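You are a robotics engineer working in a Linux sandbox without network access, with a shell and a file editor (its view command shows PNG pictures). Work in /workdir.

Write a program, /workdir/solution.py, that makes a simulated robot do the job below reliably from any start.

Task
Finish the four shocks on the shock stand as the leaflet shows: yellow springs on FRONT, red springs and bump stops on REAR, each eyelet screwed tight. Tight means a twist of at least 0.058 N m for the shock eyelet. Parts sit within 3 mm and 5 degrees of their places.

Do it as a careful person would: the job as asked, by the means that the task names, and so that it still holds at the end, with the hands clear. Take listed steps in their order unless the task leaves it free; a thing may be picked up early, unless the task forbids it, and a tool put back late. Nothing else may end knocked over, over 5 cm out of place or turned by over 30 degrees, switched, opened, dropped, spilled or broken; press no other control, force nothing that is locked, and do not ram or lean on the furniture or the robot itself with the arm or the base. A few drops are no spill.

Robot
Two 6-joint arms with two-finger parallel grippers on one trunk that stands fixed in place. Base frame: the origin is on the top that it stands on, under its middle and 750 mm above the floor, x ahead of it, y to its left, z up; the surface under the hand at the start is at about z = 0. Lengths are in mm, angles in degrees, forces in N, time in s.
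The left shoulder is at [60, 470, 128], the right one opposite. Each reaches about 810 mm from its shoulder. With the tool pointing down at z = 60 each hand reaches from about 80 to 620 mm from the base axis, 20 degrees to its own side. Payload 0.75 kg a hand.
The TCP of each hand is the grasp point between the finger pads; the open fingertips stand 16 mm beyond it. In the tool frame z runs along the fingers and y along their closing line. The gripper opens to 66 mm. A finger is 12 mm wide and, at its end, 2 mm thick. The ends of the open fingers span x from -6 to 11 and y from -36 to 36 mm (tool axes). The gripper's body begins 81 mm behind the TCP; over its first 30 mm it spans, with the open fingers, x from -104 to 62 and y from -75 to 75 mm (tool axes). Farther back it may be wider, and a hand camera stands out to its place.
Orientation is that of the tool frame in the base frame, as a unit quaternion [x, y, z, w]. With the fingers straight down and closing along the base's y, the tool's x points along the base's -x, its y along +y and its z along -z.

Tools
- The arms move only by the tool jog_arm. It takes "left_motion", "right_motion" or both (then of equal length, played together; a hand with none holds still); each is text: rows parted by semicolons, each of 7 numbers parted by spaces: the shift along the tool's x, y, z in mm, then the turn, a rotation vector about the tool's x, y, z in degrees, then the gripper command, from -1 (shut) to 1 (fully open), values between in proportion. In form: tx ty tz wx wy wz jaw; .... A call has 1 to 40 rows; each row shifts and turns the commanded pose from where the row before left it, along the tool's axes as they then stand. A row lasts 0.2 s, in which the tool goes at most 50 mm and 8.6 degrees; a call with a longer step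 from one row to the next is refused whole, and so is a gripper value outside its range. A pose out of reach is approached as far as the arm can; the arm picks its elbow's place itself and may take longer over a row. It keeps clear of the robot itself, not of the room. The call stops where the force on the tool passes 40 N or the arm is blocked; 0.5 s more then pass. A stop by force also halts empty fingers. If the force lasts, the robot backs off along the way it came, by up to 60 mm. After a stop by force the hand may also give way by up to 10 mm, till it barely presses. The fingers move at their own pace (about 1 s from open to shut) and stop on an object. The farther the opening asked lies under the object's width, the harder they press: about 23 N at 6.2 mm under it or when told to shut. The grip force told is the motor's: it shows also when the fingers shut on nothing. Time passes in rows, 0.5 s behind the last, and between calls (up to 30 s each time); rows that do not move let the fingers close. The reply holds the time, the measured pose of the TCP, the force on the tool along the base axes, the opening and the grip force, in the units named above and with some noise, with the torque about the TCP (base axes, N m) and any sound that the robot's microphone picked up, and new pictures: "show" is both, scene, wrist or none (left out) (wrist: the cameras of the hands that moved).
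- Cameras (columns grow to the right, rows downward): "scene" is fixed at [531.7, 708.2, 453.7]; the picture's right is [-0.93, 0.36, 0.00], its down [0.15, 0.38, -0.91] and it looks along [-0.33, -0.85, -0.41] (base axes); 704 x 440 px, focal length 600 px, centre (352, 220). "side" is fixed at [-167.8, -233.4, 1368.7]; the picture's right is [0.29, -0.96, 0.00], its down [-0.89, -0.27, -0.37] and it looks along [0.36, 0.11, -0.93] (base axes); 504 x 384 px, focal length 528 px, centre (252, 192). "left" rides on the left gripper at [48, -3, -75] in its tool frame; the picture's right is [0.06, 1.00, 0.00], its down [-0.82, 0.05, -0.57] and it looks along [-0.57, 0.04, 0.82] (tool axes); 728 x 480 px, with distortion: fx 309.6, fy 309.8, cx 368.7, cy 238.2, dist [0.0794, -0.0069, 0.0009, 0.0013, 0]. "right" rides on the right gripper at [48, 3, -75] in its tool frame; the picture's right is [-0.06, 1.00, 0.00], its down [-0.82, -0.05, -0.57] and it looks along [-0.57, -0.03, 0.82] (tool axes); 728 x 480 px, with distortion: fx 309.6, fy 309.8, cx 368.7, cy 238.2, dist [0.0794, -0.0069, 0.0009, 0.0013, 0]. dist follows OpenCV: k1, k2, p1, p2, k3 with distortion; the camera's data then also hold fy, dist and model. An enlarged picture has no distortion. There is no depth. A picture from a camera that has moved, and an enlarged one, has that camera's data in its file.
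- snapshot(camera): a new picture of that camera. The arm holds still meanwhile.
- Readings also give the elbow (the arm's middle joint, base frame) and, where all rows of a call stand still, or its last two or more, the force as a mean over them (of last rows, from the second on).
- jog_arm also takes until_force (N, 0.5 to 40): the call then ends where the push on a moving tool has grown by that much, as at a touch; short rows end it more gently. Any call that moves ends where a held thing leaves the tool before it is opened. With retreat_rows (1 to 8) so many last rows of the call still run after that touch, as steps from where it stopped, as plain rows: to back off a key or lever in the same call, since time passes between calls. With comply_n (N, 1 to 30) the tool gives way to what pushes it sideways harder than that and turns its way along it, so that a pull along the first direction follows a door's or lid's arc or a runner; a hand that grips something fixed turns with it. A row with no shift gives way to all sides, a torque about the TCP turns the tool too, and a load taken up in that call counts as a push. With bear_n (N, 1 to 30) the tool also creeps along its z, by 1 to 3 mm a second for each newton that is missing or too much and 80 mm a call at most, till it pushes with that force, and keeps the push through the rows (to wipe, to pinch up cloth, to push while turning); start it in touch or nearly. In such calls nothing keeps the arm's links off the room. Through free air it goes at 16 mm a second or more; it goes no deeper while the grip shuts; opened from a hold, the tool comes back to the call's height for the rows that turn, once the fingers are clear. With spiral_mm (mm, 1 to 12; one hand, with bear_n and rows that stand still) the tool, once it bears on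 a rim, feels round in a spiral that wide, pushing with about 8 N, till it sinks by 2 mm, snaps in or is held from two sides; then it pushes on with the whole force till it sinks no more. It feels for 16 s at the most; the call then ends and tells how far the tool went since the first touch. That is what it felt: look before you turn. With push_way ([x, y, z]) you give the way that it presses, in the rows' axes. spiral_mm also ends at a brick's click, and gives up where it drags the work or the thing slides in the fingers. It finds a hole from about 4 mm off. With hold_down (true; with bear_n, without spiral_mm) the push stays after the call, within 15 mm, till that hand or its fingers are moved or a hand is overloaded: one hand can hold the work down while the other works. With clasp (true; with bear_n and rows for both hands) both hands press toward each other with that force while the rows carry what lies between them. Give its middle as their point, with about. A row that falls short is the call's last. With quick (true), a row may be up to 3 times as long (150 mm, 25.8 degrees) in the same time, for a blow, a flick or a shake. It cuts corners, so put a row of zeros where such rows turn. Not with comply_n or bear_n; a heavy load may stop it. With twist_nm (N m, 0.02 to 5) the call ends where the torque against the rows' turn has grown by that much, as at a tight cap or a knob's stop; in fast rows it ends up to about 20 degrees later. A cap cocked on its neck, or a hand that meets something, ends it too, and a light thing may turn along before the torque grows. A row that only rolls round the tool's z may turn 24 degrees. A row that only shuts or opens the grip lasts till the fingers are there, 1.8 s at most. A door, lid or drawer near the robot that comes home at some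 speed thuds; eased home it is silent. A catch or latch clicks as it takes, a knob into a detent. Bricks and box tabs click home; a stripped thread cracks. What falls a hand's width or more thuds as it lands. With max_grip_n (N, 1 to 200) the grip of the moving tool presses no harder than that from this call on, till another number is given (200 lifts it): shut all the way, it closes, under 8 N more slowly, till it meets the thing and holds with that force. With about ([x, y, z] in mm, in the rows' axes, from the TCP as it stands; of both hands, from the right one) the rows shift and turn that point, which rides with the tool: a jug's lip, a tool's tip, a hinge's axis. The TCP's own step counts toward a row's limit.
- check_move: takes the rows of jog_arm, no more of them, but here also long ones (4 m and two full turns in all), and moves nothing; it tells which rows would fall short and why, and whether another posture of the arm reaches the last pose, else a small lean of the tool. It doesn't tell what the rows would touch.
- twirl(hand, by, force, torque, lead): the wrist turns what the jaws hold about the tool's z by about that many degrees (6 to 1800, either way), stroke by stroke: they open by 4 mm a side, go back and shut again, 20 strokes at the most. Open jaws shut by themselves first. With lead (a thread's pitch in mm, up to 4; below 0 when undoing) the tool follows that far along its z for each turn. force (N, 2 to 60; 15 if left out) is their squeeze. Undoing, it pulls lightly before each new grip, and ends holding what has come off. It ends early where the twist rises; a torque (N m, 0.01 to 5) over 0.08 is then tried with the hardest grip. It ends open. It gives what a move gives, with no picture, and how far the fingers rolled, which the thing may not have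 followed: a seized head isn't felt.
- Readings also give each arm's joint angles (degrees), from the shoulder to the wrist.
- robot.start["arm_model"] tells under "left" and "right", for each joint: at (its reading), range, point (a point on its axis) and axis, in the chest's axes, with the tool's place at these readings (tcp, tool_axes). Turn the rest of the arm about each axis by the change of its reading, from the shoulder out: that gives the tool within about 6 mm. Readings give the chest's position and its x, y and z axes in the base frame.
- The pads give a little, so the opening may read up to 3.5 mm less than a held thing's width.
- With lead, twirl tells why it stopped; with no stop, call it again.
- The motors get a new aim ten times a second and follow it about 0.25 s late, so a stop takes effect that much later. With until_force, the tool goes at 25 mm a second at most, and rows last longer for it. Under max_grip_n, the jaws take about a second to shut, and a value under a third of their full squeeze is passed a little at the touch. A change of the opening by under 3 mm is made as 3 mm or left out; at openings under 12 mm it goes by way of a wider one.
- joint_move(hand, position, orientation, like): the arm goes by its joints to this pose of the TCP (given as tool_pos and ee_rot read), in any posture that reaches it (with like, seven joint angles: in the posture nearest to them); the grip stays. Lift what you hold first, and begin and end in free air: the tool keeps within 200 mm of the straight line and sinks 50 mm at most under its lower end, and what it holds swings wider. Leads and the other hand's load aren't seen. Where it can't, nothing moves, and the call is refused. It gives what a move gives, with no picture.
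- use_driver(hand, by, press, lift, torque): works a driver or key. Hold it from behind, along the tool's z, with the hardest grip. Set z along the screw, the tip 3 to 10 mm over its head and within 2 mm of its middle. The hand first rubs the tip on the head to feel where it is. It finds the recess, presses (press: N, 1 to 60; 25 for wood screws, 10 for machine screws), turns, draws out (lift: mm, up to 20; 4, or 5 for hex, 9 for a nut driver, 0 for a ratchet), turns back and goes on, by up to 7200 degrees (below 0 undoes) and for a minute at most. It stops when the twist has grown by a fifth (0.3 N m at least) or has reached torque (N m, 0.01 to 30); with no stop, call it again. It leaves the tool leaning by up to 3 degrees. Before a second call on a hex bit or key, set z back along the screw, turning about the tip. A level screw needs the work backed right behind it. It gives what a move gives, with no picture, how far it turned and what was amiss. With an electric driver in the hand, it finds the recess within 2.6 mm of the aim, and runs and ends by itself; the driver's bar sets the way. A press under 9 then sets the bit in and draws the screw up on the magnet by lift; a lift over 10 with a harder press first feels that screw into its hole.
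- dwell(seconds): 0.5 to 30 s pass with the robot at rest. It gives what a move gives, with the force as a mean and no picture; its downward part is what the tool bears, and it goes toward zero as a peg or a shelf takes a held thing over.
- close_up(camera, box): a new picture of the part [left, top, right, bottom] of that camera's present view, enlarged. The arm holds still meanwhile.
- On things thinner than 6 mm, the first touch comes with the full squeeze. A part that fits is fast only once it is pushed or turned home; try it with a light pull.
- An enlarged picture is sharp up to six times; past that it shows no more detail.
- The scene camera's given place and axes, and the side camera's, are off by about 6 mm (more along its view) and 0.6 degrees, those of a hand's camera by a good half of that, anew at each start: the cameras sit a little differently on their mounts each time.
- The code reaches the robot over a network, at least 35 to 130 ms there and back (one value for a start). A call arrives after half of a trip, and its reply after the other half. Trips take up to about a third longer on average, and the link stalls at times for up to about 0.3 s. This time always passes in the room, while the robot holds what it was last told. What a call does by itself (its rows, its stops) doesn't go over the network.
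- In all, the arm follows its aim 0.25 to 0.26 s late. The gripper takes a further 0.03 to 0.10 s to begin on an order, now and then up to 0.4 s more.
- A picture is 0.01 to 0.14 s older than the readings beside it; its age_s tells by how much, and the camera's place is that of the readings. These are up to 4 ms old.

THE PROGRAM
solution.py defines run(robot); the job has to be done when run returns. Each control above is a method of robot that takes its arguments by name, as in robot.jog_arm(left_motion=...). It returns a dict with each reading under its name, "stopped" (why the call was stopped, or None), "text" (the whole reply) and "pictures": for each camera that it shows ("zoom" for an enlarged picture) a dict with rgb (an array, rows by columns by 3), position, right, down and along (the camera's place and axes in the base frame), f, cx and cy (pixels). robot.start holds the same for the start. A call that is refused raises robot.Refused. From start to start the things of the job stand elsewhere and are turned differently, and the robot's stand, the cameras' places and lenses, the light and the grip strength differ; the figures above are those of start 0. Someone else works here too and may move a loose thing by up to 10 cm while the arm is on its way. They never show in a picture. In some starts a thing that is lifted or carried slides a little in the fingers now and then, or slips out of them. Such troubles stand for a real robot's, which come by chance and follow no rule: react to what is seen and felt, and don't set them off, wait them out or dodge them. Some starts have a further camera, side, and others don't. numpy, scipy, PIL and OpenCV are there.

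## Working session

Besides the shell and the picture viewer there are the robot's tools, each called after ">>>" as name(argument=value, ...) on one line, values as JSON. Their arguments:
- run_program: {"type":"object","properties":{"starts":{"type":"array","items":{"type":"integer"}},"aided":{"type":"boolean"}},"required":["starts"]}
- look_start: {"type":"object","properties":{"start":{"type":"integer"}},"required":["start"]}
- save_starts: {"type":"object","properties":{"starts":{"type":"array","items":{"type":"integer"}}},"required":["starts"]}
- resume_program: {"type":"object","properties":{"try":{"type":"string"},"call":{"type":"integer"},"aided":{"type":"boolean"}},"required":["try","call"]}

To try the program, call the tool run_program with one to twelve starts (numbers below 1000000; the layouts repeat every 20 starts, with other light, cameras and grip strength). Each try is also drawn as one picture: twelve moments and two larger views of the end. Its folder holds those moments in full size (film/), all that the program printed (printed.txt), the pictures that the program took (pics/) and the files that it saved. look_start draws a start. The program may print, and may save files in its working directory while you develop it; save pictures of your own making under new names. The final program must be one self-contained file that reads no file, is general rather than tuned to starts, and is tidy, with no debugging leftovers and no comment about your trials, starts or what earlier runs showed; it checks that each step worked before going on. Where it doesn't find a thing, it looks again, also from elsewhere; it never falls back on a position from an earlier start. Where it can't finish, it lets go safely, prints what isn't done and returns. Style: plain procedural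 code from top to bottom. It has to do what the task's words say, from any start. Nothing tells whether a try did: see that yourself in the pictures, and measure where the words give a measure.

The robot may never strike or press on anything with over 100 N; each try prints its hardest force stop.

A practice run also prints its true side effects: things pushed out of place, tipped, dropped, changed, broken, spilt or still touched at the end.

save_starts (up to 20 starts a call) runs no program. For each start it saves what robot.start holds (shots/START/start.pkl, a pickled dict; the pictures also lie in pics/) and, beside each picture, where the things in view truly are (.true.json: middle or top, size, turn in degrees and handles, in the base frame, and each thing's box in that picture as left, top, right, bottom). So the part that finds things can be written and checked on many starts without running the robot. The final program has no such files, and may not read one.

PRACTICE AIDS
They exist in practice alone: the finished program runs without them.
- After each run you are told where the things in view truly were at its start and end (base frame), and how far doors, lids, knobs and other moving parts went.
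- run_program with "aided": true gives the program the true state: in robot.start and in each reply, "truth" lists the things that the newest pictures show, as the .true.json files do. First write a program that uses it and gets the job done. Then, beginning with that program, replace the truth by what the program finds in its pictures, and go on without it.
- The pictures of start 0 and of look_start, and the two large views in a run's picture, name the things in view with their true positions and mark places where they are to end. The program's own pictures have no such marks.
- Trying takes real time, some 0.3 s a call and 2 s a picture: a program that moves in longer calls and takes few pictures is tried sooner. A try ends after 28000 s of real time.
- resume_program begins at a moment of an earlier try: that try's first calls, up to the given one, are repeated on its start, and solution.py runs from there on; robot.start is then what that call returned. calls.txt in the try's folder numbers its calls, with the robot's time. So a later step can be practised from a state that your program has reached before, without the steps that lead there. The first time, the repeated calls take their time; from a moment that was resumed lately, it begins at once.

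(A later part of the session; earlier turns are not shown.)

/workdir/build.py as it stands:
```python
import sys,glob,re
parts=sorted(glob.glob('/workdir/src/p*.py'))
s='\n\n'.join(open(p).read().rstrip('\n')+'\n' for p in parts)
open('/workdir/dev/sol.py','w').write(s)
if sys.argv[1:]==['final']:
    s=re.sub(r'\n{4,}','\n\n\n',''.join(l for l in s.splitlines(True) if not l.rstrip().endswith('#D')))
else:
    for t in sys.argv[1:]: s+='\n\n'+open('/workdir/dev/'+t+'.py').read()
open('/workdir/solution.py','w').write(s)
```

```bash
cd /workdir && cat src/p4_shapes.py && cat dev/t43.py && cat dev/lg.sh && ls runs | tail -30
```

```text
# ---------------------------------------------------------------- the shapes of the parts

def turned(profile):
    """A solid of revolution from its outline (radius, height), which runs upward on the outside.

    Its curves are rows of point, tangent, thickness and length: the rims, and the axes of its cylinders.
    """
    profile, curves = np.array(profile, float), []
    for (radius, low), (next_radius, high) in zip(profile, np.roll(profile, -1, 0)):
        count = int(3.2 * radius) + 8
        for angle in np.arange(count) * 2 * np.pi / count if radius else ():
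            outward = np.array([np.cos(angle), np.sin(angle), 0])
            curves.append([*(outward * radius + Z * low), *np.cross(Z, outward), 0, 2 * np.pi * radius / count])
        if radius == next_radius and high > low + 1:
            count = int((high - low) / 2) + 1
            curves += [[0, 0, low + (i + 0.5) * (high - low) / count, *Z, side * radius, (high - low) / count]
                       for i in range(count) for side in (-1, 1)]
    corner = np.array([-1, profile[:, 1].min() - 0.5])
    outline = np.round((np.where(profile == 0, [-1, 0], profile) - corner) * 20).astype(np.int32)
    section = cv2.fillPoly(np.zeros(outline.max(0)[::-1] + 10, np.uint8), [outline], 1)
    return {"curves": np.array(curves), "solids": [(np.eye(4), cv2.erode(section, np.ones((5, 5))), corner)]}


def coil(height, turns, radius=11.0, wire=0.74, closed=1.0):
    """A coil spring with closed ends."""
    along = np.linspace(0, turns, int(turns * 18))
    ends = np.array([wire, wire + 2 * wire * closed])
    heights = np.interp(along, [0, closed, turns - closed, turns], np.r_[ends, height - ends[::-1]]) - height / 2
    points = np.c_[radius * np.cos(2 * np.pi * along), radius * np.sin(2 * np.pi * along), heights]
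    sides = wire * (-1) ** np.arange(len(along))
    return {"curves": np.c_[points, unit(np.gradient(points, axis=0)), sides, np.full(len(along), 2.0)], "solids": []}


def placed(shape, frame):
    curves = shape["curves"]
    return {"curves": np.c_[apply(frame, curves[:, :3]), curves[:, 3:6] @ frame[:3, :3].T, curves[:, 6:]],
            "solids": [(local @ inverse(frame), section, corner) for local, section, corner in shape["solids"]]}


def joined(*pieces):
    return {"curves": np.vstack([piece["curves"] for piece in pieces]),
            "solids": [solid for piece in pieces for solid in piece["solids"]]}


def shock_shape(body, tip):
    """A bare shock whose body and shaft reach so high above the stand."""
    return turned([(0, 0), (12, 0), (12, 10.9), (9.45, 11.9), (9.45, body - 1.8), (7.8, body), (6.5, body),
                   (6.5, body + 4.8), (5.5, body + 6), (2, body + 6), (2, tip - 0.9), (1.1, tip), (0, tip)])


SHAPES = {
    "collar": dict(turned([(10.35, -4.5), (13.2, -4.5), (13.5, -4.2), (13.5, 4.2), (13.2, 4.5), (10.35, 4.5),
                           (9.8, 3.85), (9.8, -3.85)]), radius=13.5, height=9.0),
    "bump stop": dict(turned([(3.15, -6), (5.7, -6), (6.5, -5.2), (6.5, 5.2), (5.7, 6), (3.15, 6), (2.25, 5.1),
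                              (2.25, -5.1)]), radius=6.5, height=12.0),
    "short spring": dict(coil(62, 9), radius=12.0, height=62.0),
    "long spring": dict(coil(76, 11), radius=12.0, height=76.0),
    "cup": dict(turned([(3.5, -6.1), (8.9, -6.1), (9.9, -5.2), (9.9, -2.6), (13, -2.6), (13, 6.1), (2.25, 6.1),
                        (2.25, -4.95)]), radius=13.0, height=12.2),
    "eyelet": dict(joined(turned([(3.1, -14.2), (5.5, -14.2), (5.5, -0.75), (3, 2.5), (0, 2.5), (0, -12)]),
                          placed(turned([(1.5, -3.5), (4.35, -3.5), (7.5, -3.5), (7.5, 3.5), (4.35, 3.5), (1.5, 3.5)]),
                                 pose(rot(X * np.pi / 2), Z * 6.7))), radius=7.5, height=28.4),
    "FRONT": dict(shock_shape(52, 99.3), body=52.0, tip=99.3, spring="short spring"),
    "REAR": dict(shock_shape(62, 113.3), body=62.0, tip=113.3, spring="long spring")}


def seat_level(kind, shock):
    """The height of a part's underside when it is in its place on a shock."""
    shape = SHAPES[shock["kind"]]
    spring_top = 21 + SHAPES[shape["spring"]]["height"]
    return STAND_Z + {"collar": 12, "bump stop": shape["body"] + 6, shape["spring"]: 21, "cup": spring_top - 3.5,
                      "eyelet": spring_top + 8.7}[kind]


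def tip_level(shock):
    return STAND_Z + SHAPES[shock["kind"]]["tip"]


def entry_level(kind, shock):
    """The height of a part's underside where its close fit on the shock begins."""
    return STAND_Z + SHAPES[shock["kind"]]["body"] if kind == "collar" or "spring" in kind else tip_level(shock)


def shock_outline(shock):
    """Radius and top of cylinders that enclose a shock as it now is."""
    return [(12.0, STAND_Z + 12), (9.5, STAND_Z + SHAPES[shock["kind"]]["body"] + 6), (5.0, tip_level(shock))] + [
        (SHAPES[kind]["radius"], level + SHAPES[kind]["height"]) for kind, level in shock["parts"].items()]


def stand_shape():
    """The four shocks with the round parts that they carry, in the stand's frame. Springs only hide things."""
    pieces = []
    for shock in WORLD["shocks"]:
        pieces.append(placed(SHAPES[shock["kind"]], shift(Y * shock["along"])))
        for kind, level in shock["parts"].items():
            shape, half = SHAPES[kind], SHAPES[kind]["height"] / 2
            if "spring" in kind:
                shape = dict(turned([(9.8, -half), (12, -half), (12, half), (9.8, half)]), curves=np.zeros((0, 8)))
            if kind != "eyelet":
                pieces.append(placed(shape, shift([0, shock["along"], level + half - STAND_Z])))
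    return joined(*pieces)


# ---------------------------------------------------------------- fitting a shape to the edges in pictures

def edge_field(view):
    """Thin ridges along the picture's edges, as vectors of twice their direction and a length of up to one."""
    if "edges" not in view:
        image = cv2.GaussianBlur(np.log(view["rgb"].astype(np.float32) + 20), (0, 0), 1.0)
        across, down = (cv2.Sobel(image, -1, *order, scale=0.125) for order in ((1, 0), (0, 1)))
        field = np.dstack([(across ** 2 - down ** 2).mean(2), 2 * (across * down).mean(2)])
        strength = np.linalg.norm(field, axis=2) + 1e-9
        ridges = cv2.morphologyEx(np.sqrt(strength), cv2.MORPH_TOPHAT, np.ones((7, 7))) ** 2
        floor = 0.005 ** 2 + 12 * cv2.blur(np.minimum(ridges, 4 * np.median(ridges)), (25, 25))
        view["edges"] = field * (ridges / strength / (cv2.dilate(ridges, np.ones((3, 3))) + floor))[..., None]
    return view["edges"]


def visible_edges(shape, frame, view, screens=()):
    """Points on a shape's edges that a view shows, the directions across them, and the lengths they stand for."""
    curves, eye = shape["curves"], view["camera"][:3, 3]
    points, tangents, thickness = apply(frame, curves[:, :3]), curves[:, 3:6] @ frame[:3, :3].T, curves[:, 6:7]
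    across = np.cross(tangents, eye - points)
    lean = np.clip(thickness / (np.linalg.norm(across, axis=1, keepdims=True) + 1e-6), -1, 1)
    points = points + thickness * (np.sqrt(1 - lean ** 2) * unit(across) + lean * np.cross(unit(across), tangents))
    toward = unit(eye - points)
    across = np.cross(tangents, toward)
    seen = in_picture(view, project(view, points), 4) & ~behind_fingers(view, points) & (np.abs(lean[:, 0]) < 1)
    for other, place in [(shape, frame), *screens]:
        for local, section, corner in other["solids"]:
            local = local @ inverse(place)
            start, way = apply(local, points[seen]), toward[seen] @ local[:3, :3].T
            steps = np.r_[0.4, 0.8, 1.4, np.arange(2.2, 12, 1.2), np.arange(12, 90, 3)]
            x, y, z = (start[:, i:i + 1] + way[:, i:i + 1] * steps for i in range(3))
            columns = np.clip((np.hypot(x, y) - corner[0]) * 20, 0, section.shape[1] - 1).astype(int)
            rows = np.clip((z - corner[1]) * 20, 0, len(section) - 1).astype(int)
            seen[seen] = ~section[rows, columns].any(1)
    return points[seen], unit(across[seen]), (curves[:, 7] * np.linalg.norm(across, axis=1))[seen]


def edge_match(view, field, points, across, moves):
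    """How well the field agrees with each edge point for each move, given as multiples of some directions."""
    amounts, directions = moves
    pixels = project(view, points)
    normals = unit(project(view, points + across) - pixels)
    slopes = np.stack([project(view, points + direction) - pixels for direction in directions], 1)
    values = sample(field, pixels[:, None].astype(np.float32) + amounts.astype(np.float32) @ slopes.astype(np.float32))
    return (values[..., 0] * (normals[:, :1] ** 2 - normals[:, 1:] ** 2)
            + values[..., 1] * 2 * normals[:, :1] * normals[:, 1:])


def fit_shape(shape, frame, views, spread, axes=np.eye(3), screens=()):
    """Draws a pose onto the edges near it. spread is how far it may be off along and about the axes (mm, degrees).

    Returns the pose, the length of edge that it explains less that which is missing, and the share that is there.
    """
    start, own = frame, np.kron(np.eye(2), frame[:3, :3].T @ axes)
    prior = own * (np.repeat([1, DEG], 3) * spread) ** -2 @ own.T
    for width in np.geomspace(1.2, 0.16, 12):
        normal, pull, found, total = prior.copy(), np.zeros(6), 0.0, 1e-6
        offsets = np.linspace(-2.5, 2.5, 2 * int(width * 20) + 11) * width
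        for view in views:
            points, across, lengths = visible_edges(shape, frame, view, screens)
            if len(points) == 0:
                continue
            match = edge_match(view, edge_field(view), points, across, (offsets[:, None], [across]))
            match = np.maximum(match, 0) ** 2 * np.exp(-0.5 * (offsets / width) ** 2)
            weight = lengths * match.max(1)
            miss = match @ offsets / (match.sum(1) + 1e-6)
            slope = np.c_[across @ frame[:3, :3], np.cross(points - frame[:3, 3], across) @ frame[:3, :3]]
            normal += slope.T * weight @ slope / (2 * width + 0.7) ** 2
            pull += slope.T * weight @ miss / (2 * width + 0.7) ** 2
            found, total = found + weight.sum(), total + lengths.sum()
        drift = inverse(start) @ frame
        change = np.linalg.solve(normal, 1.4 * pull - prior @ np.r_[drift[:3, 3], rotvec(drift[:3, :3])])
        frame = frame @ pose(rot(change[3:]), change[:3])
    return frame, found - 0.2 * total, found / total


def search(shape, frames, views, spans, spread, axes=np.eye(3), screens=()):
    """Tries poses at all shifts up to plus and minus the spans, and fits those that match the edges best."""
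    counts = [int(np.linalg.norm(span) / 1.2) for span in spans]
    moves = 1.2 * np.stack(np.meshgrid(*[np.arange(-count, count + 1) for count in counts]), -1).reshape(-1, len(spans))
    directions, guesses = unit(np.array(spans)), []
    fields = [cv2.GaussianBlur(edge_field(view), (0, 0),
                               0.7 * view["f"] / np.linalg.norm(view["camera"][:3, 3] - frames[0][:3, 3]))
              for view in views]
    for frame in frames:
        scores = np.zeros(len(moves))
        for view, field in zip(views, fields):
            points, across, lengths = visible_edges(shape, frame, view, screens)
            if len(points):
                scores += lengths @ edge_match(view, field, points, across, (moves, directions)) / lengths.sum() ** 0.6
        guesses.append((scores.max(), shift(moves[scores.argmax()] @ directions) @ frame))
    guesses.sort(key=lambda guess: -guess[0])
    return max((fit_shape(shape, frame, views, spread, axes, screens) for _, frame in guesses[:6]),
               key=lambda fit: fit[1])


def attitudes(kind):
    """The ways in which a part may stand, lean or lie."""
    def tipped(tilts, count, spins):
        return [rot(Z * turn) @ rot(X * tilt * DEG) @ rot(Z * spin * DEG) for tilt in tilts for spin in spins
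                for turn in np.linspace(0, 2 * np.pi, int(count * np.sin(tilt * DEG)) + 1, endpoint=False)]
    if kind == "eyelet":
        return tipped([0], 1, range(0, 180, 15)) + tipped([97], 24, [0]) + tipped([80], 24, [90])
    return tipped(range(0, 181 if kind == "cup" else 91, 15), 24, [0])


def lowest_point(shape, rotation):
    return ((shape["curves"][:, :3] @ rotation[2]) - np.abs(shape["curves"][:, 6]) * (not shape["solids"])).min()


def has_colour(kind, rgb):
    """Where pixels have a colour that a kind of part can have."""
    red, green, blue = np.moveaxis(np.log(rgb + 12.0), -1, 0)
    warm, yellow = red - green, green - blue
    grey = (np.abs(warm) < 0.25) & (np.abs(yellow) < 0.25)
    return {"collar": warm + yellow > 0, "bump stop": warm < -0.25, "short spring": (yellow > 0.45) & (warm < 0.4),
            "long spring": (warm > 0.45) & (yellow < 0.4), "cup": grey, "eyelet": grey}[kind]


def spring_poses(kind, views, place, levels):
    """Poses, of any attitude and near a place, in which a spring lies within the patches of its colour."""
    wire, fields, fits = SHAPES[kind]["curves"][::2, :3], [], []
    for view in views:
        scale = view["f"] / np.linalg.norm(view["camera"][:3, 3] - place)
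        disc = cv2.getStructuringElement(cv2.MORPH_ELLIPSE, (int(4 * scale) * 2 + 1,) * 2)
        patches = cv2.morphologyEx(np.uint8(has_colour(kind, view["rgb"])), cv2.MORPH_CLOSE, disc)
        fields.append(np.minimum(cv2.distanceTransform(1 - patches, cv2.DIST_L2, 3) / scale, 99).T)

    def moved(start, change):
        return pose(start @ rot([*change[3:] / 30, 0]), place + change[:3])

    def misfit(change, start):
        points = apply(moved(start, change), wire)
        return np.concatenate([0.01 * change] + [map_coordinates(field, project(view, points).T, float, 1, "nearest")
                                                 for view, field in zip(views, fields)])

    for tilt, turn in [(0, 0), *product([45], range(0, 360, 60)), *product([90], range(0, 180, 30))]:
        start = rot(Z * turn * DEG) @ rot(X * tilt * DEG)
        fit = least_squares(misfit, np.zeros(5), bounds=(-45, 45), loss="soft_l1", max_nfev=40, args=(start,))
        frame = moved(start, fit.x)
        gap = min(frame[2, 3] + lowest_point(SHAPES[kind], frame[:3, :3]) - levels, key=abs)
        fits.append((fit.cost, lifted(frame, -gap) if abs(gap) < 3.5 else frame))
    fits.sort(key=first)
    return [frame @ pose(rot(Z * spin * DEG), [0, 0, 0]) for _, frame in fits[:3] for spin in range(0, 360, 30)]


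def find_pose(kind, views, place, levels, reach):
    """The best fit of a part near a place. Solid parts are taken to rest on one of the levels."""
    shape = SHAPES[kind]
    if "spring" in kind:
        frames = spring_poses(kind, views, place, levels)
        return search(shape, frames, views, [X * reach / 5, Y * reach / 5], [3, 3, 1, 5, 5, 20])
    frames = [pose(rotation, [*place[:2], level - lowest_point(shape, rotation)])
              for rotation in attitudes(kind) for level in levels]
    return search(shape, frames, views, [X * reach, Y * reach], [5, 5, 5, 30, 30, 30])
from t25 import *
rng=np.random.default_rng(int(sys.argv[1])); kinds=sys.argv[3:]
for trial in range(int(sys.argv[2])):
    n=int(rng.integers(20,40)); scene(n); kind=kinds[trial%len(kinds)].replace('_',' '); sh=SHAPES[kind]
    for k in STEPS[:STEPS.index(kind)]:
        for s in missing(k): s['parts'][k]=seat_level(k,s)
        for p in [p for p in WORLD['parts'] if p['kind']==k]:
            forget(p)
            if 'spring' in k: WORLD['lumps'].append([*p['pose'][:2,3],10,PEG_TOP])
    shock=missing(kind)[rng.integers(len(missing(kind)))]; c=WORLD['stand frame'][:2,3]
    while True:
        xy=c+[rng.uniform(-150,150),rng.uniform(-330,330)]
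        R=rot(Z*rng.uniform(0,6.3))@rot(X*(97 if kind=='eyelet' else 90 if 'spring' in kind or kind=='bump stop' else 180*rng.integers(2))*DEG)
        if kind=='collar': R=np.eye(3)
        part={'kind':kind,'pose':pose(R,[*xy,ground_level(xy)-lowest_point(sh,R)]),'failed grips':[],'strength':1}
        pts=part_points(part)
        if clearance(pts,obstacles()).min()>0.5 and len(set(ground_level(pts[:,:2])))==1: break
    room=clearance(pts,obstacles()).min(); WORLD['parts'].append(part); txt=''; t0=time.time()
    for i in range(5):
        try: hand,grip=choose_grip(part,shock)
        except Trouble as e: txt+=' FAIL'; break
        WORLD['working']=hand; held=as_held(part,grip); forget(part); cost,yaw,rel=plan_mounting(hand,held,shock); txt+=' %s%d'%(hand[0],round(pitch_of(grip)/DEG))
        if yaw is not None: txt+='>M'; break
        cost,spot,yaw,tilt=plan_setting_down(hand,held,free_spots((hand,hand_beside(shock))))
        if spot is None: txt+=' NOSPOT'; break
        part={'kind':kind,'pose':resting(held,yaw,tilt,spot)[0]@held['pose'],'failed grips':[],'strength':1}
        if abs(tilt)<1: part['pose'][:3,:3]=align(part['pose'][:3,2],Z)@part['pose'][:3,:3]
        part['pose'][2,3]=MAT_Z-lowest_point(sh,part['pose'][:3,:3])
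        WORLD['parts'].append(part); txt+='>D%d'%round(tilt/DEG)
    print(n,kind,xy.round().astype(int),'dy %d room %.0f'%(xy[1]-c[1],room),txt,'%.0fs'%(time.time()-t0),flush=True)
#!/bin/bash
# usage: lg.sh run [from] [to] : condensed log
awk -v a=${2:-0} -v b=${3:-99999} '($1+0>=a && $1+0<=b) || $1 !~ /^[0-9]+$/' /workdir/runs/$1/log.txt | grep -vE "^ *[0-9]+ +[0-9]+ (hover|nudge|shut|last look|grip)" | sed -E 's/ +/ /g; s/\[ /[/g; s/0\.00/0/g' | cut -c1-${W:-150}
024_start34
024_start35
024_start36
024_start37
024_start38
024_start39
025_start0
025_start1
026_start0
026_start1
027_start1
028_start1
029_start0
029_start1
030_start1
031_start45
031_start55
032_start44
032_start46
032_start53
032_start58
033_start49
033_start52
034_start49
034_start52
034_start54
034_start56
035_start107
035_start43
035_start54
```

```bash
cd /workdir && python3 - <<'E'
s=open('build.py').read()
s=s.replace("open('/workdir/solution.py','w').write(s)","if sys.argv[1:]: open('/workdir/solution.py','w').write(s)")
open('build.py','w').write(s)
E
python3 build.py hooks r3 && python3 -m py_compile solution.py && grep -lE "leaves|slipped" runs/03[1-5]*/log.txt; grep -hE "!! jog|TROUBLE" runs/03[12]*/log.txt | cut -c1-220
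```

```text
 962 1808 TROUBLE the fingers are not on the flats of the eyelet
 981 1830 TROUBLE the fingers are not on the flats of the eyelet
 525  861 !! jog_arm stopped in row 40 (left hand): the held thing left the tool; the commanded pose is now the measured one
 525  861 TROUBLE the left arm was stopped: stopped in row 40 (left hand): the held thing left the tool; the commanded pose is now the measured one
 702 1156 !! jog_arm stopped in row 10 (right hand): the held thing left the tool; the commanded pose is now the measured one
 702 1156 TROUBLE the right arm was stopped: stopped in row 10 (right hand): the held thing left the tool; the commanded pose is now the measured one
 648 1088 !! jog_arm stopped in row 6 (left hand): the held thing left the tool; the commanded pose is now the measured one
 648 1088 TROUBLE the left arm was stopped: stopped in row 6 (left hand): the held thing left the tool; the commanded pose is now the measured one
 190  347 TROUBLE the collar is no longer where it was
```

>>> run_program(starts=[40,42,47,48,50,51,57,59])

```text
start 40: the program ran to its end; ended at 1794 s after 920 calls; force stops 0; side effects: none; picture: runs/036_start40/film.png
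truly, at the start (base frame, mm): preload collar middle [323.0, 152.0, 21.0], turned -65.0 degrees; short spring middle [430.0, 143.0, 47.0], turned -90.0 degrees; spring cup middle [465.0, 4.0, 22.0], turned -97.0 degrees; preload collar middle [512.0, -398.0, 5.0], turned 167.0 degrees; short spring middle [437.0, -215.0, 47.0], turned -131.0 degrees; spring cup middle [379.0, -405.0, 6.0], turned 147.0 degrees; preload collar middle [384.0, 96.0, 21.0], turned -44.0 degrees; long spring middle [430.0, 85.0, 54.0], turned -90.0 degrees; spring cup middle [213.0, 78.0, 22.0], turned -136.0 degrees; bump stop middle [448.0, 203.0, 22.0], turned -176.0 degrees; preload collar middle [176.0, -328.0, 5.0], turned -117.0 degrees; long spring middle [430.0, -293.0, 54.0], turned -90.0 degrees; spring cup middle [343.0, -254.0, 22.0], turned 84.0 degrees; bump stop middle [430.0, -351.0, 22.0], turned -90.0 degrees; shock eyelet middle [270.0, 201.0, 30.0], turned -90.0 degrees; shock eyelet middle [270.0, -351.0, 30.0], turned -90.0 degrees
truly, at the end (base frame, mm): preload collar middle [351.0, 10.0, 50.0], turned -18.0 degrees; short spring middle [350.0, 10.0, 86.0], turned -75.0 degrees; spring cup middle [351.0, -46.0, 120.0], turned -71.0 degrees; preload collar middle [351.0, -158.0, 50.0], turned -89.0 degrees; short spring middle [351.0, -46.0, 86.0], turned -146.0 degrees; spring cup middle [351.0, -158.0, 134.0], turned -80.0 degrees; preload collar middle [351.0, -46.0, 50.0], turned -29.0 degrees; long spring middle [351.0, -103.0, 93.0], turned -61.0 degrees; spring cup middle [350.0, 10.0, 120.0], turned -76.0 degrees; bump stop middle [351.0, -102.0, 108.0], turned -127.0 degrees; preload collar middle [351.0, -102.0, 50.0], turned -44.0 degrees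; long spring middle [352.0, -158.0, 93.0], turned -88.0 degrees; spring cup middle [351.0, -102.0, 134.0], turned 150.0 degrees; bump stop middle [351.0, -158.0, 108.0], turned -67.0 degrees; shock eyelet middle [351.0, -46.0, 140.0], turned -89.0 degrees; shock eyelet middle [351.0, -102.0, 154.0], turned 91.0 degrees
Mishap: the cup is no longer where it was.
The eyelet of the outer REAR shock is tight at 0.14 N m.
The eyelet of the inner REAR shock is tight at 0.14 N m.
The eyelet of the inner FRONT shock is tight at 0.16 N m.
The eyelet of the outer FRONT shock is tight at 0.12 N m.
All four shocks are finished.

start 42: the program ran to its end; ended at 1111 s after 541 calls; force stops 0; side effects: none; picture: runs/036_start42/film.png
truly, at the start (base frame, mm): preload collar middle [212.0, 250.0, 5.0], turned -68.0 degrees; short spring middle [430.0, 143.0, 47.0], turned -90.0 degrees; spring cup middle [282.0, -174.0, 22.0], turned -98.0 degrees; preload collar middle [434.0, -425.0, 5.0], turned 14.0 degrees; short spring middle [417.0, -253.0, 47.0], turned 87.0 degrees; spring cup middle [323.0, -290.0, 22.0], turned 38.0 degrees; preload collar middle [171.0, 147.0, 5.0], turned 130.0 degrees; long spring middle [430.0, 85.0, 54.0], turned -90.0 degrees; spring cup middle [480.0, 36.0, 22.0], turned 87.0 degrees; bump stop middle [430.0, 201.0, 22.0], turned -90.0 degrees; preload collar middle [242.0, -266.0, 21.0], turned -172.0 degrees; long spring middle [430.0, -293.0, 54.0], turned -90.0 degrees; spring cup middle [501.0, -353.0, 10.0], turned 19.0 degrees; bump stop middle [430.0, -351.0, 22.0], turned -90.0 degrees; shock eyelet middle [270.0, 201.0, 30.0], turned -90.0 degrees; shock eyelet middle [270.0, -351.0, 30.0], turned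 -90.0 degrees
truly, at the end (base frame, mm): preload collar middle [350.0, 9.0, 51.0], turned 142.0 degrees; short spring middle [350.0, 9.0, 86.0], turned -76.0 degrees; spring cup middle [351.0, -47.0, 120.0], turned 160.0 degrees; preload collar middle [350.0, -159.0, 51.0], turned 150.0 degrees; short spring middle [351.0, -47.0, 86.0], turned 58.0 degrees; spring cup middle [350.0, -102.0, 134.0], turned 83.0 degrees; preload collar middle [351.0, -47.0, 51.0], turned -80.0 degrees; long spring middle [350.0, -102.0, 93.0], turned -60.0 degrees; spring cup middle [480.0, 36.0, 22.0], turned 87.0 degrees; bump stop middle [350.0, -103.0, 108.0], turned -54.0 degrees; preload collar middle [350.0, -103.0, 51.0], turned -98.0 degrees; long spring middle [351.0, -158.0, 93.0], turned -75.0 degrees; spring cup middle [351.0, -159.0, 134.0], turned 93.0 degrees; bump stop middle [350.0, -159.0, 108.0], turned -138.0 degrees; shock eyelet middle [270.0, 201.0, 30.0], turned -90.0 degrees; shock eyelet middle [270.0, -351.0, 30.0], turned -90.0 degrees
Mishap: the collar is no longer where it was.
Mishap: the right hand cannot look at that place.
Mishap: the right hand cannot look at that place.
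Mishap: the right hand cannot look at that place.
Mishap: the right hand cannot look at that place.
Mishap: the right hand cannot look at that place.
Mishap: the right hand cannot look at that place.
Mishap: the right hand cannot look at that place.
Mishap: the right hand cannot look at that place.
Mishap: the right hand cannot look at that place.
Mishap: the right hand cannot look at that place.
Mishap: the right hand cannot look at that place.
Mishap: the right hand cannot look at that place.
Not done: cup on the outer FRONT shock; eyelet on the outer REAR shock; eyelet on the inner REAR shock; eyelet on the inner FRONT shock; eyelet on the outer FRONT shock; tightening the eyelet of the outer REAR shock; tightening the eyelet of the inner REAR shock; tightening the eyelet of the inner FRONT shock; tightening the eyelet of the outer FRONT shock.

start 47: the program ran to its end; ended at 1738 s after 940 calls; force stops 0; side effects: none; picture: runs/036_start47/film.png
truly, at the start (base frame, mm): preload collar middle [227.0, 97.0, 21.0], turned 24.0 degrees; short spring middle [430.0, 165.0, 47.0], turned -93.0 degrees; spring cup middle [410.0, -59.0, 22.0], turned -171.0 degrees; preload collar middle [359.0, -376.0, 21.0], turned -129.0 degrees; short spring middle [430.0, -235.0, 47.0], turned -90.0 degrees; spring cup middle [221.0, -334.0, 22.0], turned 108.0 degrees; preload collar middle [199.0, 149.0, 12.0], turned 104.0 degrees; long spring middle [416.0, 67.0, 54.0], turned -40.0 degrees; spring cup middle [344.0, 98.0, 22.0], turned -94.0 degrees; bump stop middle [430.0, 201.0, 22.0], turned -90.0 degrees; preload collar middle [502.0, -327.0, 12.0], turned -132.0 degrees; long spring middle [430.0, -293.0, 54.0], turned -90.0 degrees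; spring cup middle [202.0, -267.0, 12.0], turned -39.0 degrees; bump stop middle [430.0, -351.0, 22.0], turned -90.0 degrees; shock eyelet middle [270.0, 201.0, 30.0], turned -90.0 degrees; shock eyelet middle [270.0, -351.0, 30.0], turned -90.0 degrees
truly, at the end (base frame, mm): preload collar middle [351.0, -46.0, 50.0], turned 101.0 degrees; short spring middle [351.0, 10.0, 86.0], turned -64.0 degrees; spring cup middle [351.0, -46.0, 120.0], turned -128.0 degrees; preload collar middle [351.0, -158.0, 50.0], turned -164.0 degrees; short spring middle [351.0, -46.0, 86.0], turned -91.0 degrees; spring cup middle [351.0, -158.0, 134.0], turned 1.0 degrees; preload collar middle [351.0, 10.0, 50.0], turned -164.0 degrees; long spring middle [351.0, -102.0, 93.0], turned -12.0 degrees; spring cup middle [351.0, 10.0, 120.0], turned -107.0 degrees; bump stop middle [351.0, -102.0, 108.0], turned -56.0 degrees; preload collar middle [351.0, -102.0, 50.0], turned -137.0 degrees; long spring middle [351.0, -157.0, 93.0], turned -76.0 degrees; spring cup middle [351.0, -102.0, 134.0], turned -109.0 degrees; bump stop middle [351.0, -158.0, 108.0], turned -68.0 degrees; shock eyelet middle [351.0, -46.0, 140.0], turned -89.0 degrees; shock eyelet middle [351.0, -158.0, 154.0], turned -90.0 degrees
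The eyelet of the outer REAR shock is tight at 0.11 N m.
The eyelet of the inner REAR shock is tight at 0.13 N m.
The eyelet of the inner FRONT shock is tight at 0.16 N m.
The eyelet of the outer FRONT shock is tight at 0.17 N m.
All four shocks are finished.

start 48: the program ran to its end; ended at 1660 s after 940 calls; force stops 0; side effects: none; picture: runs/036_start48/film.png
truly, at the start (base frame, mm): preload collar middle [180.0, 263.0, 5.0], turned -38.0 degrees; short spring middle [426.0, 266.0, 47.0], turned 61.0 degrees; spring cup middle [418.0, 34.0, 22.0], turned -77.0 degrees; preload collar middle [234.0, -342.0, 5.0], turned 155.0 degrees; short spring middle [430.0, -135.0, 47.0], turned -90.0 degrees; spring cup middle [470.0, -279.0, 22.0], turned -117.0 degrees; preload collar middle [425.0, 93.0, 21.0], turned 4.0 degrees; long spring middle [430.0, 185.0, 54.0], turned -90.0 degrees; spring cup middle [479.0, 177.0, 22.0], turned -109.0 degrees; bump stop middle [430.0, 301.0, 22.0], turned -90.0 degrees; preload collar middle [202.0, -113.0, 13.0], turned -90.0 degrees; long spring middle [430.0, -193.0, 54.0], turned -90.0 degrees; spring cup middle [314.0, -323.0, 6.0], turned -98.0 degrees; bump stop middle [430.0, -251.0, 22.0], turned -90.0 degrees; shock eyelet middle [270.0, 301.0, 30.0], turned -90.0 degrees; shock eyelet middle [270.0, -251.0, 30.0], turned -90.0 degrees
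truly, at the end (base frame, mm): preload collar middle [351.0, 109.0, 50.0], turned 33.0 degrees; short spring middle [350.0, 109.0, 86.0], turned 105.0 degrees; spring cup middle [351.0, 53.0, 120.0], turned -18.0 degrees; preload collar middle [350.0, -59.0, 50.0], turned -42.0 degrees; short spring middle [351.0, 53.0, 86.0], turned -91.0 degrees; spring cup middle [351.0, -3.0, 134.0], turned -58.0 degrees; preload collar middle [351.0, 53.0, 50.0], turned -89.0 degrees; long spring middle [351.0, -3.0, 93.0], turned -137.0 degrees; spring cup middle [351.0, 109.0, 120.0], turned -94.0 degrees; bump stop middle [351.0, -3.0, 108.0], turned -57.0 degrees; preload collar middle [351.0, -3.0, 50.0], turned -166.0 degrees; long spring middle [351.0, -59.0, 93.0], turned -77.0 degrees; spring cup middle [351.0, -59.0, 134.0], turned 52.0 degrees; bump stop middle [351.0, -59.0, 108.0], turned -54.0 degrees; shock eyelet middle [351.0, 53.0, 140.0], turned -89.0 degrees; shock eyelet middle [351.0, -59.0, 154.0], turned -90.0 degrees
The eyelet of the outer REAR shock is tight at 0.13 N m.
The eyelet of the inner REAR shock is tight at 0.16 N m.
The eyelet of the inner FRONT shock is tight at 0.10 N m.
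The eyelet of the outer FRONT shock is tight at 0.12 N m.
All four shocks are finished.

start 50: the program ran to its end; ended at 1710 s after 910 calls; force stops 0; side effects: none; picture: runs/036_start50/film.png
truly, at the start (base frame, mm): preload collar middle [182.0, -75.0, 5.0], turned 124.0 degrees; short spring middle [430.0, 243.0, 47.0], turned -90.0 degrees; spring cup middle [197.0, -7.0, 6.0], turned -21.0 degrees; preload collar middle [346.0, -300.0, 5.0], turned -59.0 degrees; short spring middle [430.0, -135.0, 47.0], turned -90.0 degrees; spring cup middle [176.0, -159.0, 6.0], turned -31.0 degrees; preload collar middle [266.0, -43.0, 21.0], turned 92.0 degrees; long spring middle [430.0, 185.0, 54.0], turned -90.0 degrees; spring cup middle [232.0, 138.0, 22.0], turned 107.0 degrees; bump stop middle [430.0, 301.0, 22.0], turned -90.0 degrees; preload collar middle [279.0, -131.0, 21.0], turned -154.0 degrees; long spring middle [430.0, -193.0, 54.0], turned -90.0 degrees; spring cup middle [485.0, -254.0, 22.0], turned -163.0 degrees; bump stop middle [429.0, -269.0, 22.0], turned -115.0 degrees; shock eyelet middle [270.0, 301.0, 30.0], turned -90.0 degrees; shock eyelet middle [270.0, -251.0, 30.0], turned -90.0 degrees
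truly, at the end (base frame, mm): preload collar middle [351.0, 52.0, 50.0], turned -103.0 degrees; short spring middle [351.0, 107.0, 86.0], turned -45.0 degrees; spring cup middle [350.0, 52.0, 120.0], turned -82.0 degrees; preload collar middle [350.0, -60.0, 50.0], turned -105.0 degrees; short spring middle [350.0, 52.0, 86.0], turned -92.0 degrees; spring cup middle [351.0, -4.0, 134.0], turned -157.0 degrees; preload collar middle [351.0, 108.0, 50.0], turned -163.0 degrees; long spring middle [351.0, -4.0, 93.0], turned -120.0 degrees; spring cup middle [351.0, 108.0, 120.0], turned 150.0 degrees; bump stop middle [350.0, -4.0, 108.0], turned -81.0 degrees; preload collar middle [351.0, -4.0, 50.0], turned 175.0 degrees; long spring middle [350.0, -60.0, 93.0], turned -76.0 degrees; spring cup middle [350.0, -60.0, 134.0], turned -134.0 degrees; bump stop middle [350.0, -60.0, 108.0], turned -98.0 degrees; shock eyelet middle [351.0, 52.0, 140.0], turned -89.0 degrees; shock eyelet middle [350.0, -60.0, 154.0], turned -90.0 degrees
The eyelet of the outer REAR shock is tight at 0.13 N m.
The eyelet of the inner REAR shock is tight at 0.13 N m.
The eyelet of the inner FRONT shock is tight at 0.14 N m.
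The eyelet of the outer FRONT shock is tight at 0.12 N m.
All four shocks are finished.

start 51: the program ran to its end; ended at 1833 s after 962 calls; force stops 0; side effects: none; picture: runs/036_start51/film.png
truly, at the start (base frame, mm): preload collar middle [178.0, 149.0, 5.0], turned -10.0 degrees; short spring middle [430.0, 243.0, 47.0], turned -90.0 degrees; spring cup middle [449.0, -80.0, 22.0], turned 12.0 degrees; preload collar middle [371.0, -318.0, 5.0], turned -56.0 degrees; short spring middle [430.0, -160.0, 47.0], turned -21.0 degrees; spring cup middle [222.0, -259.0, 22.0], turned -80.0 degrees; preload collar middle [171.0, 235.0, 5.0], turned -37.0 degrees; long spring middle [430.0, 185.0, 54.0], turned -90.0 degrees; spring cup middle [414.0, 49.0, 22.0], turned 139.0 degrees; bump stop middle [430.0, 301.0, 22.0], turned -90.0 degrees; preload collar middle [518.0, -299.0, 5.0], turned -63.0 degrees; long spring middle [435.0, -214.0, 54.0], turned 96.0 degrees; spring cup middle [255.0, -135.0, 22.0], turned -179.0 degrees; bump stop middle [430.0, -251.0, 22.0], turned -90.0 degrees; shock eyelet middle [261.0, 318.0, 21.0], turned 160.0 degrees; shock eyelet middle [270.0, -251.0, 30.0], turned -90.0 degrees
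truly, at the end (base frame, mm): preload collar middle [350.0, 54.0, 50.0], turned 108.0 degrees; short spring middle [350.0, 110.0, 86.0], turned -61.0 degrees; spring cup middle [350.0, 54.0, 120.0], turned -35.0 degrees; preload collar middle [350.0, -58.0, 50.0], turned 77.0 degrees; short spring middle [351.0, 53.0, 86.0], turned 81.0 degrees; spring cup middle [350.0, -58.0, 134.0], turned -38.0 degrees; preload collar middle [350.0, 110.0, 50.0], turned -22.0 degrees; long spring middle [350.0, -3.0, 93.0], turned -136.0 degrees; spring cup middle [350.0, 110.0, 120.0], turned -133.0 degrees; bump stop middle [350.0, -2.0, 108.0], turned -81.0 degrees; preload collar middle [350.0, -2.0, 50.0], turned -4.0 degrees; long spring middle [350.0, -58.0, 93.0], turned 126.0 degrees; spring cup middle [350.0, -2.0, 134.0], turned 151.0 degrees; bump stop middle [350.0, -58.0, 108.0], turned -102.0 degrees; shock eyelet middle [350.0, 110.0, 140.0], turned -90.0 degrees; shock eyelet middle [350.0, -58.0, 154.0], turned -89.0 degrees
The eyelet of the outer REAR shock is tight at 0.16 N m.
The eyelet of the inner REAR shock is tight at 0.10 N m.
The eyelet of the inner FRONT shock is tight at 0.11 N m.
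Mishap: the fingers did not get down round the eyelet.
Mishap: the fingers did not get down round the eyelet.
Mishap: the fingers did not get down round the eyelet.
Mishap: the fingers did not get down round the eyelet.
The eyelet of the outer FRONT shock is tight at 0.11 N m.
All four shocks are finished.

start 57: the program ran to its end; ended at 1630 s after 873 calls; force stops 0; side effects: none; picture: runs/036_start57/film.png
truly, at the start (base frame, mm): preload collar middle [287.0, 27.0, 21.0], turned -161.0 degrees; short spring middle [430.0, 243.0, 47.0], turned -90.0 degrees; spring cup middle [413.0, 27.0, 22.0], turned 48.0 degrees; preload collar middle [190.0, -143.0, 5.0], turned -34.0 degrees; short spring middle [430.0, -135.0, 47.0], turned -90.0 degrees; spring cup middle [175.0, -240.0, 6.0], turned -73.0 degrees; preload collar middle [215.0, 364.0, 5.0], turned -31.0 degrees; long spring middle [430.0, 185.0, 54.0], turned -90.0 degrees; spring cup middle [278.0, 119.0, 22.0], turned -59.0 degrees; bump stop middle [430.0, 301.0, 22.0], turned -90.0 degrees; long spring middle [430.0, -193.0, 54.0], turned -90.0 degrees; spring cup middle [234.0, -333.0, 6.0], turned -139.0 degrees; shock eyelet middle [270.0, 301.0, 30.0], turned -90.0 degrees; shock eyelet middle [270.0, -251.0, 30.0], turned -90.0 degrees; shock eyelet middle [350.0, 301.0, 30.0], turned -90.0 degrees; shock eyelet middle [367.0, -251.0, 21.0], turned -126.0 degrees
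truly, at the end (base frame, mm): preload collar middle [351.0, 53.0, 50.0], turned -59.0 degrees; short spring middle [351.0, 108.0, 86.0], turned -61.0 degrees; spring cup middle [351.0, 53.0, 120.0], turned 121.0 degrees; preload collar middle [351.0, -4.0, 50.0], turned -156.0 degrees; short spring middle [351.0, 53.0, 86.0], turned -91.0 degrees; spring cup middle [351.0, -4.0, 134.0], turned 167.0 degrees; preload collar middle [351.0, 109.0, 50.0], turned 133.0 degrees; long spring middle [351.0, -4.0, 93.0], turned -121.0 degrees; spring cup middle [351.0, 109.0, 120.0], turned -61.0 degrees; bump stop middle [351.0, -3.0, 108.0], turned -80.0 degrees; preload collar middle [351.0, -60.0, 50.0], turned 59.0 degrees; long spring middle [351.0, -60.0, 93.0], turned -60.0 degrees; spring cup middle [351.0, -60.0, 134.0], turned 11.0 degrees; bump stop middle [351.0, -60.0, 108.0], turned 17.0 degrees; shock eyelet middle [351.0, 53.0, 140.0], turned -86.0 degrees; shock eyelet middle [351.0, -59.0, 154.0], turned -85.0 degrees
The eyelet of the outer REAR shock is tight at 0.15 N m.
The eyelet of the inner REAR shock is tight at 0.15 N m.
The eyelet of the inner FRONT shock is tight at 0.13 N m.
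The eyelet of the outer FRONT shock is tight at 0.12 N m.
All four shocks are finished.

start 59: the program ran to its end; ended at 2070 s after 1071 calls; force stops 0; side effects: none; picture: runs/036_start59/film.png
truly, at the start (base frame, mm): preload collar middle [366.0, 95.0, 21.0], turned -41.0 degrees; short spring middle [430.0, 143.0, 47.0], turned -90.0 degrees; spring cup middle [447.0, -168.0, 22.0], turned 16.0 degrees; preload collar middle [529.0, -334.0, 5.0], turned -120.0 degrees; short spring middle [430.0, -235.0, 47.0], turned -90.0 degrees; spring cup middle [332.0, -429.0, 6.0], turned -13.0 degrees; preload collar middle [476.0, 10.0, 21.0], turned -118.0 degrees; long spring middle [430.0, 85.0, 54.0], turned -90.0 degrees; spring cup middle [334.0, 265.0, 6.0], turned 118.0 degrees; bump stop middle [430.0, 201.0, 22.0], turned -90.0 degrees; preload collar middle [267.0, -418.0, 5.0], turned -83.0 degrees; long spring middle [430.0, -293.0, 54.0], turned -90.0 degrees; spring cup middle [478.0, -331.0, 22.0], turned -164.0 degrees; bump stop middle [412.0, -346.0, 22.0], turned 122.0 degrees; shock eyelet middle [266.0, 221.0, 21.0], turned 173.0 degrees; shock eyelet middle [270.0, -351.0, 30.0], turned -90.0 degrees
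truly, at the end (base frame, mm): preload collar middle [351.0, 9.0, 50.0], turned -56.0 degrees; short spring middle [351.0, 10.0, 86.0], turned -91.0 degrees; spring cup middle [351.0, -46.0, 120.0], turned 45.0 degrees; preload collar middle [351.0, -103.0, 50.0], turned -1.0 degrees; short spring middle [351.0, -46.0, 86.0], turned -90.0 degrees; spring cup middle [351.0, -158.0, 134.0], turned 117.0 degrees; preload collar middle [351.0, -46.0, 50.0], turned -179.0 degrees; long spring middle [351.0, -102.0, 93.0], turned -61.0 degrees; spring cup middle [351.0, 10.0, 120.0], turned -32.0 degrees; bump stop middle [351.0, -102.0, 108.0], turned -41.0 degrees; preload collar middle [351.0, -159.0, 50.0], turned 110.0 degrees; long spring middle [351.0, -158.0, 93.0], turned -76.0 degrees; spring cup middle [351.0, -102.0, 134.0], turned -102.0 degrees; bump stop middle [351.0, -159.0, 108.0], turned 95.0 degrees; shock eyelet middle [351.0, 9.0, 140.0], turned -108.0 degrees; shock eyelet middle [351.0, -159.0, 154.0], turned 90.0 degrees
The eyelet of the outer REAR shock is tight at 0.15 N m.
The eyelet of the inner REAR shock is tight at 0.12 N m.
The eyelet of the inner FRONT shock is tight at 0.11 N m.
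The eyelet of the outer FRONT shock is tight at 0.14 N m.
All four shocks are finished.
```

```bash
cd /workdir; dev/lg.sh 036_start42 500 | tail -30; echo ======; grep -n "TROUBLE" runs/036_start51/log.txt
```

```text
 501 901 sink [0.53 0.98 7.93] 5 [-3.30 -3.40 7.30] 24.90
 502 908 sink [0.20 -1.67 0.82] 16 [-3.30 -3.20 1.90] 24.90
 508 915 on shock cup [-0.08 0.13 -0.37] [-0.26 0.23 -0] 35.94 0.48
 508 915 == checkpoint cup28
 514 923 examine cup [270.44 -178.11 22.10] [271.98 -178.97 21.94] 1.42 1.90 0.59
 523 937 mount cup 28.00 60 4.00 1.67 43.66
 527 944 held [2.72 0.54 0.46] [0.02 0.46 -0.10] (-3.12 0.18) (40.56 0.39)
 527 945 stand [-0.05 -0.12 0] [-0.01 -0 0.05] 117.54 0.33
 532 955 sink [-0.46 -0.16 6.54] 5 [-4.50 -6.10 4.00] 24.60
 533 961 sink [-0.07 -1.24 0.89] 16 [-6.20 -8.10 -1.00] 24.60
 539 969 on shock cup [0.08 0.01 -0.19] [-0.30 0.35 -0] 30.08 0.43
 539 969 == checkpoint cup84
 539 969 TROUBLE the right hand cannot look at that place
 539 969 TROUBLE the right hand cannot look at that place
 539 969 TROUBLE the right hand cannot look at that place
 539 969 TROUBLE the right hand cannot look at that place
 539 969 TROUBLE the right hand cannot look at that place
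 539 969 TROUBLE the right hand cannot look at that place
 539 969 TROUBLE the right hand cannot look at that place
 539 969 TROUBLE the right hand cannot look at that place
 539 969 TROUBLE the right hand cannot look at that place
 539 969 TROUBLE the right hand cannot look at that place
 539 969 TROUBLE the right hand cannot look at that place
 539 970 TROUBLE the right hand cannot look at that place
 541 972 END
======
481: 792 1316 TROUBLE the fingers did not get down round the eyelet
489: 805 1348 TROUBLE the fingers did not get down round the eyelet
498: 819 1379 TROUBLE the fingers did not get down round the eyelet
505: 831 1411 TROUBLE the fingers did not get down round the eyelet
```

```bash
cd /workdir && for s in 40 47 48 50 51 57 59; do echo == $s; grep -E "DROP|TROUBLE|blocked|SURVEY|tight|END|!!" runs/036_start$s/log.txt | cut -c1-200 | sed -E 's/ +/ /g' | sed -E 's/\[[^]]*\]/[..]/' ; done
```

```text
== 40
 6 5 SURVEY
 439 774 TROUBLE the cup is no longer where it was
 445 784 SURVEY
 650 1164 tight 1490.29 6.60 [..] 0.14 0.41
 732 1336 tight 1490.75 6.60 [..] 0.14 -0.10
 819 1529 tight 1490.13 6.60 [..] 0.16 0.28
 913 1717 tight 1490.82 6.20 [..] 0.12 0.13
 920 1726 END
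== 47
 6 7 SURVEY
 634 1024 tight 1490.56 6.60 [..] 0.11 -0.05
 743 1228 tight 1489.54 6.60 [..] 0.13 0.37
 840 1426 tight 1490.84 6.60 [..] 0.16 -0.14
 933 1619 tight 1508.12 7.70 [..] 0.17 -17.60
 940 1628 END
== 48
 6 6 SURVEY
 653 1087 tight 1490.39 7.00 [..] 0.13 0.13
 759 1261 tight 1489.35 6.10 [..] 0.16 0.24
 854 1451 tight 1489.13 6.80 [..] 0.10 -0.25
 933 1623 tight 1489.91 6.80 [..] 0.12 -0.20
 940 1631 END
== 50
 6 5 SURVEY
 600 999 tight 1490.59 6.60 [..] 0.13 0.12
 739 1227 tight 1490.82 6.20 [..] 0.13 0.10
 822 1390 tight 1489.24 6.60 [..] 0.14 0.32
 903 1565 tight 1491.33 6.80 [..] 0.12 -0.28
 910 1574 END
== 51
 6 5 SURVEY
 602 980 tight 1489.95 6.50 [..] 0.16 1.18
 688 1131 tight 1489.85 6.10 [..] 0.10 0.05
 775 1282 tight 1490.48 6.50 [..] 0.11 0.45
 792 1316 TROUBLE the fingers did not get down round the eyelet
 805 1348 TROUBLE the fingers did not get down round the eyelet
 819 1379 TROUBLE the fingers did not get down round the eyelet
 831 1411 TROUBLE the fingers did not get down round the eyelet
 955 1680 tight 1490.28 6.10 [..] 0.11 0.16
 962 1689 END
== 57
 6 5 SURVEY
 597 1031 tight 1489.89 7.10 [..] 0.15 0.23
 702 1230 tight 1490.62 6.50 [..] 0.15 -0.12
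 786 1398 tight 1489.35 6.80 [..] 0.13 0.29
 866 1579 tight 1489.07 6.50 [..] 0.12 0.09
 873 1589 END
== 59
 6 7 SURVEY
 559 922 blocked
 572 958 blocked
 583 986 blocked
 598 1030 blocked
 615 1076 blocked
 708 1239 tight 1490.47 6.60 [..] 0.15 0.03
 793 1439 tight 1489.58 6.30 [..] 0.12 -0.09
 919 1709 tight 1489.81 5.90 [..] 0.11 0.54
1064 1979 tight 1507.87 6.30 [..] 0.14 -17.58
1071 1987 END
```

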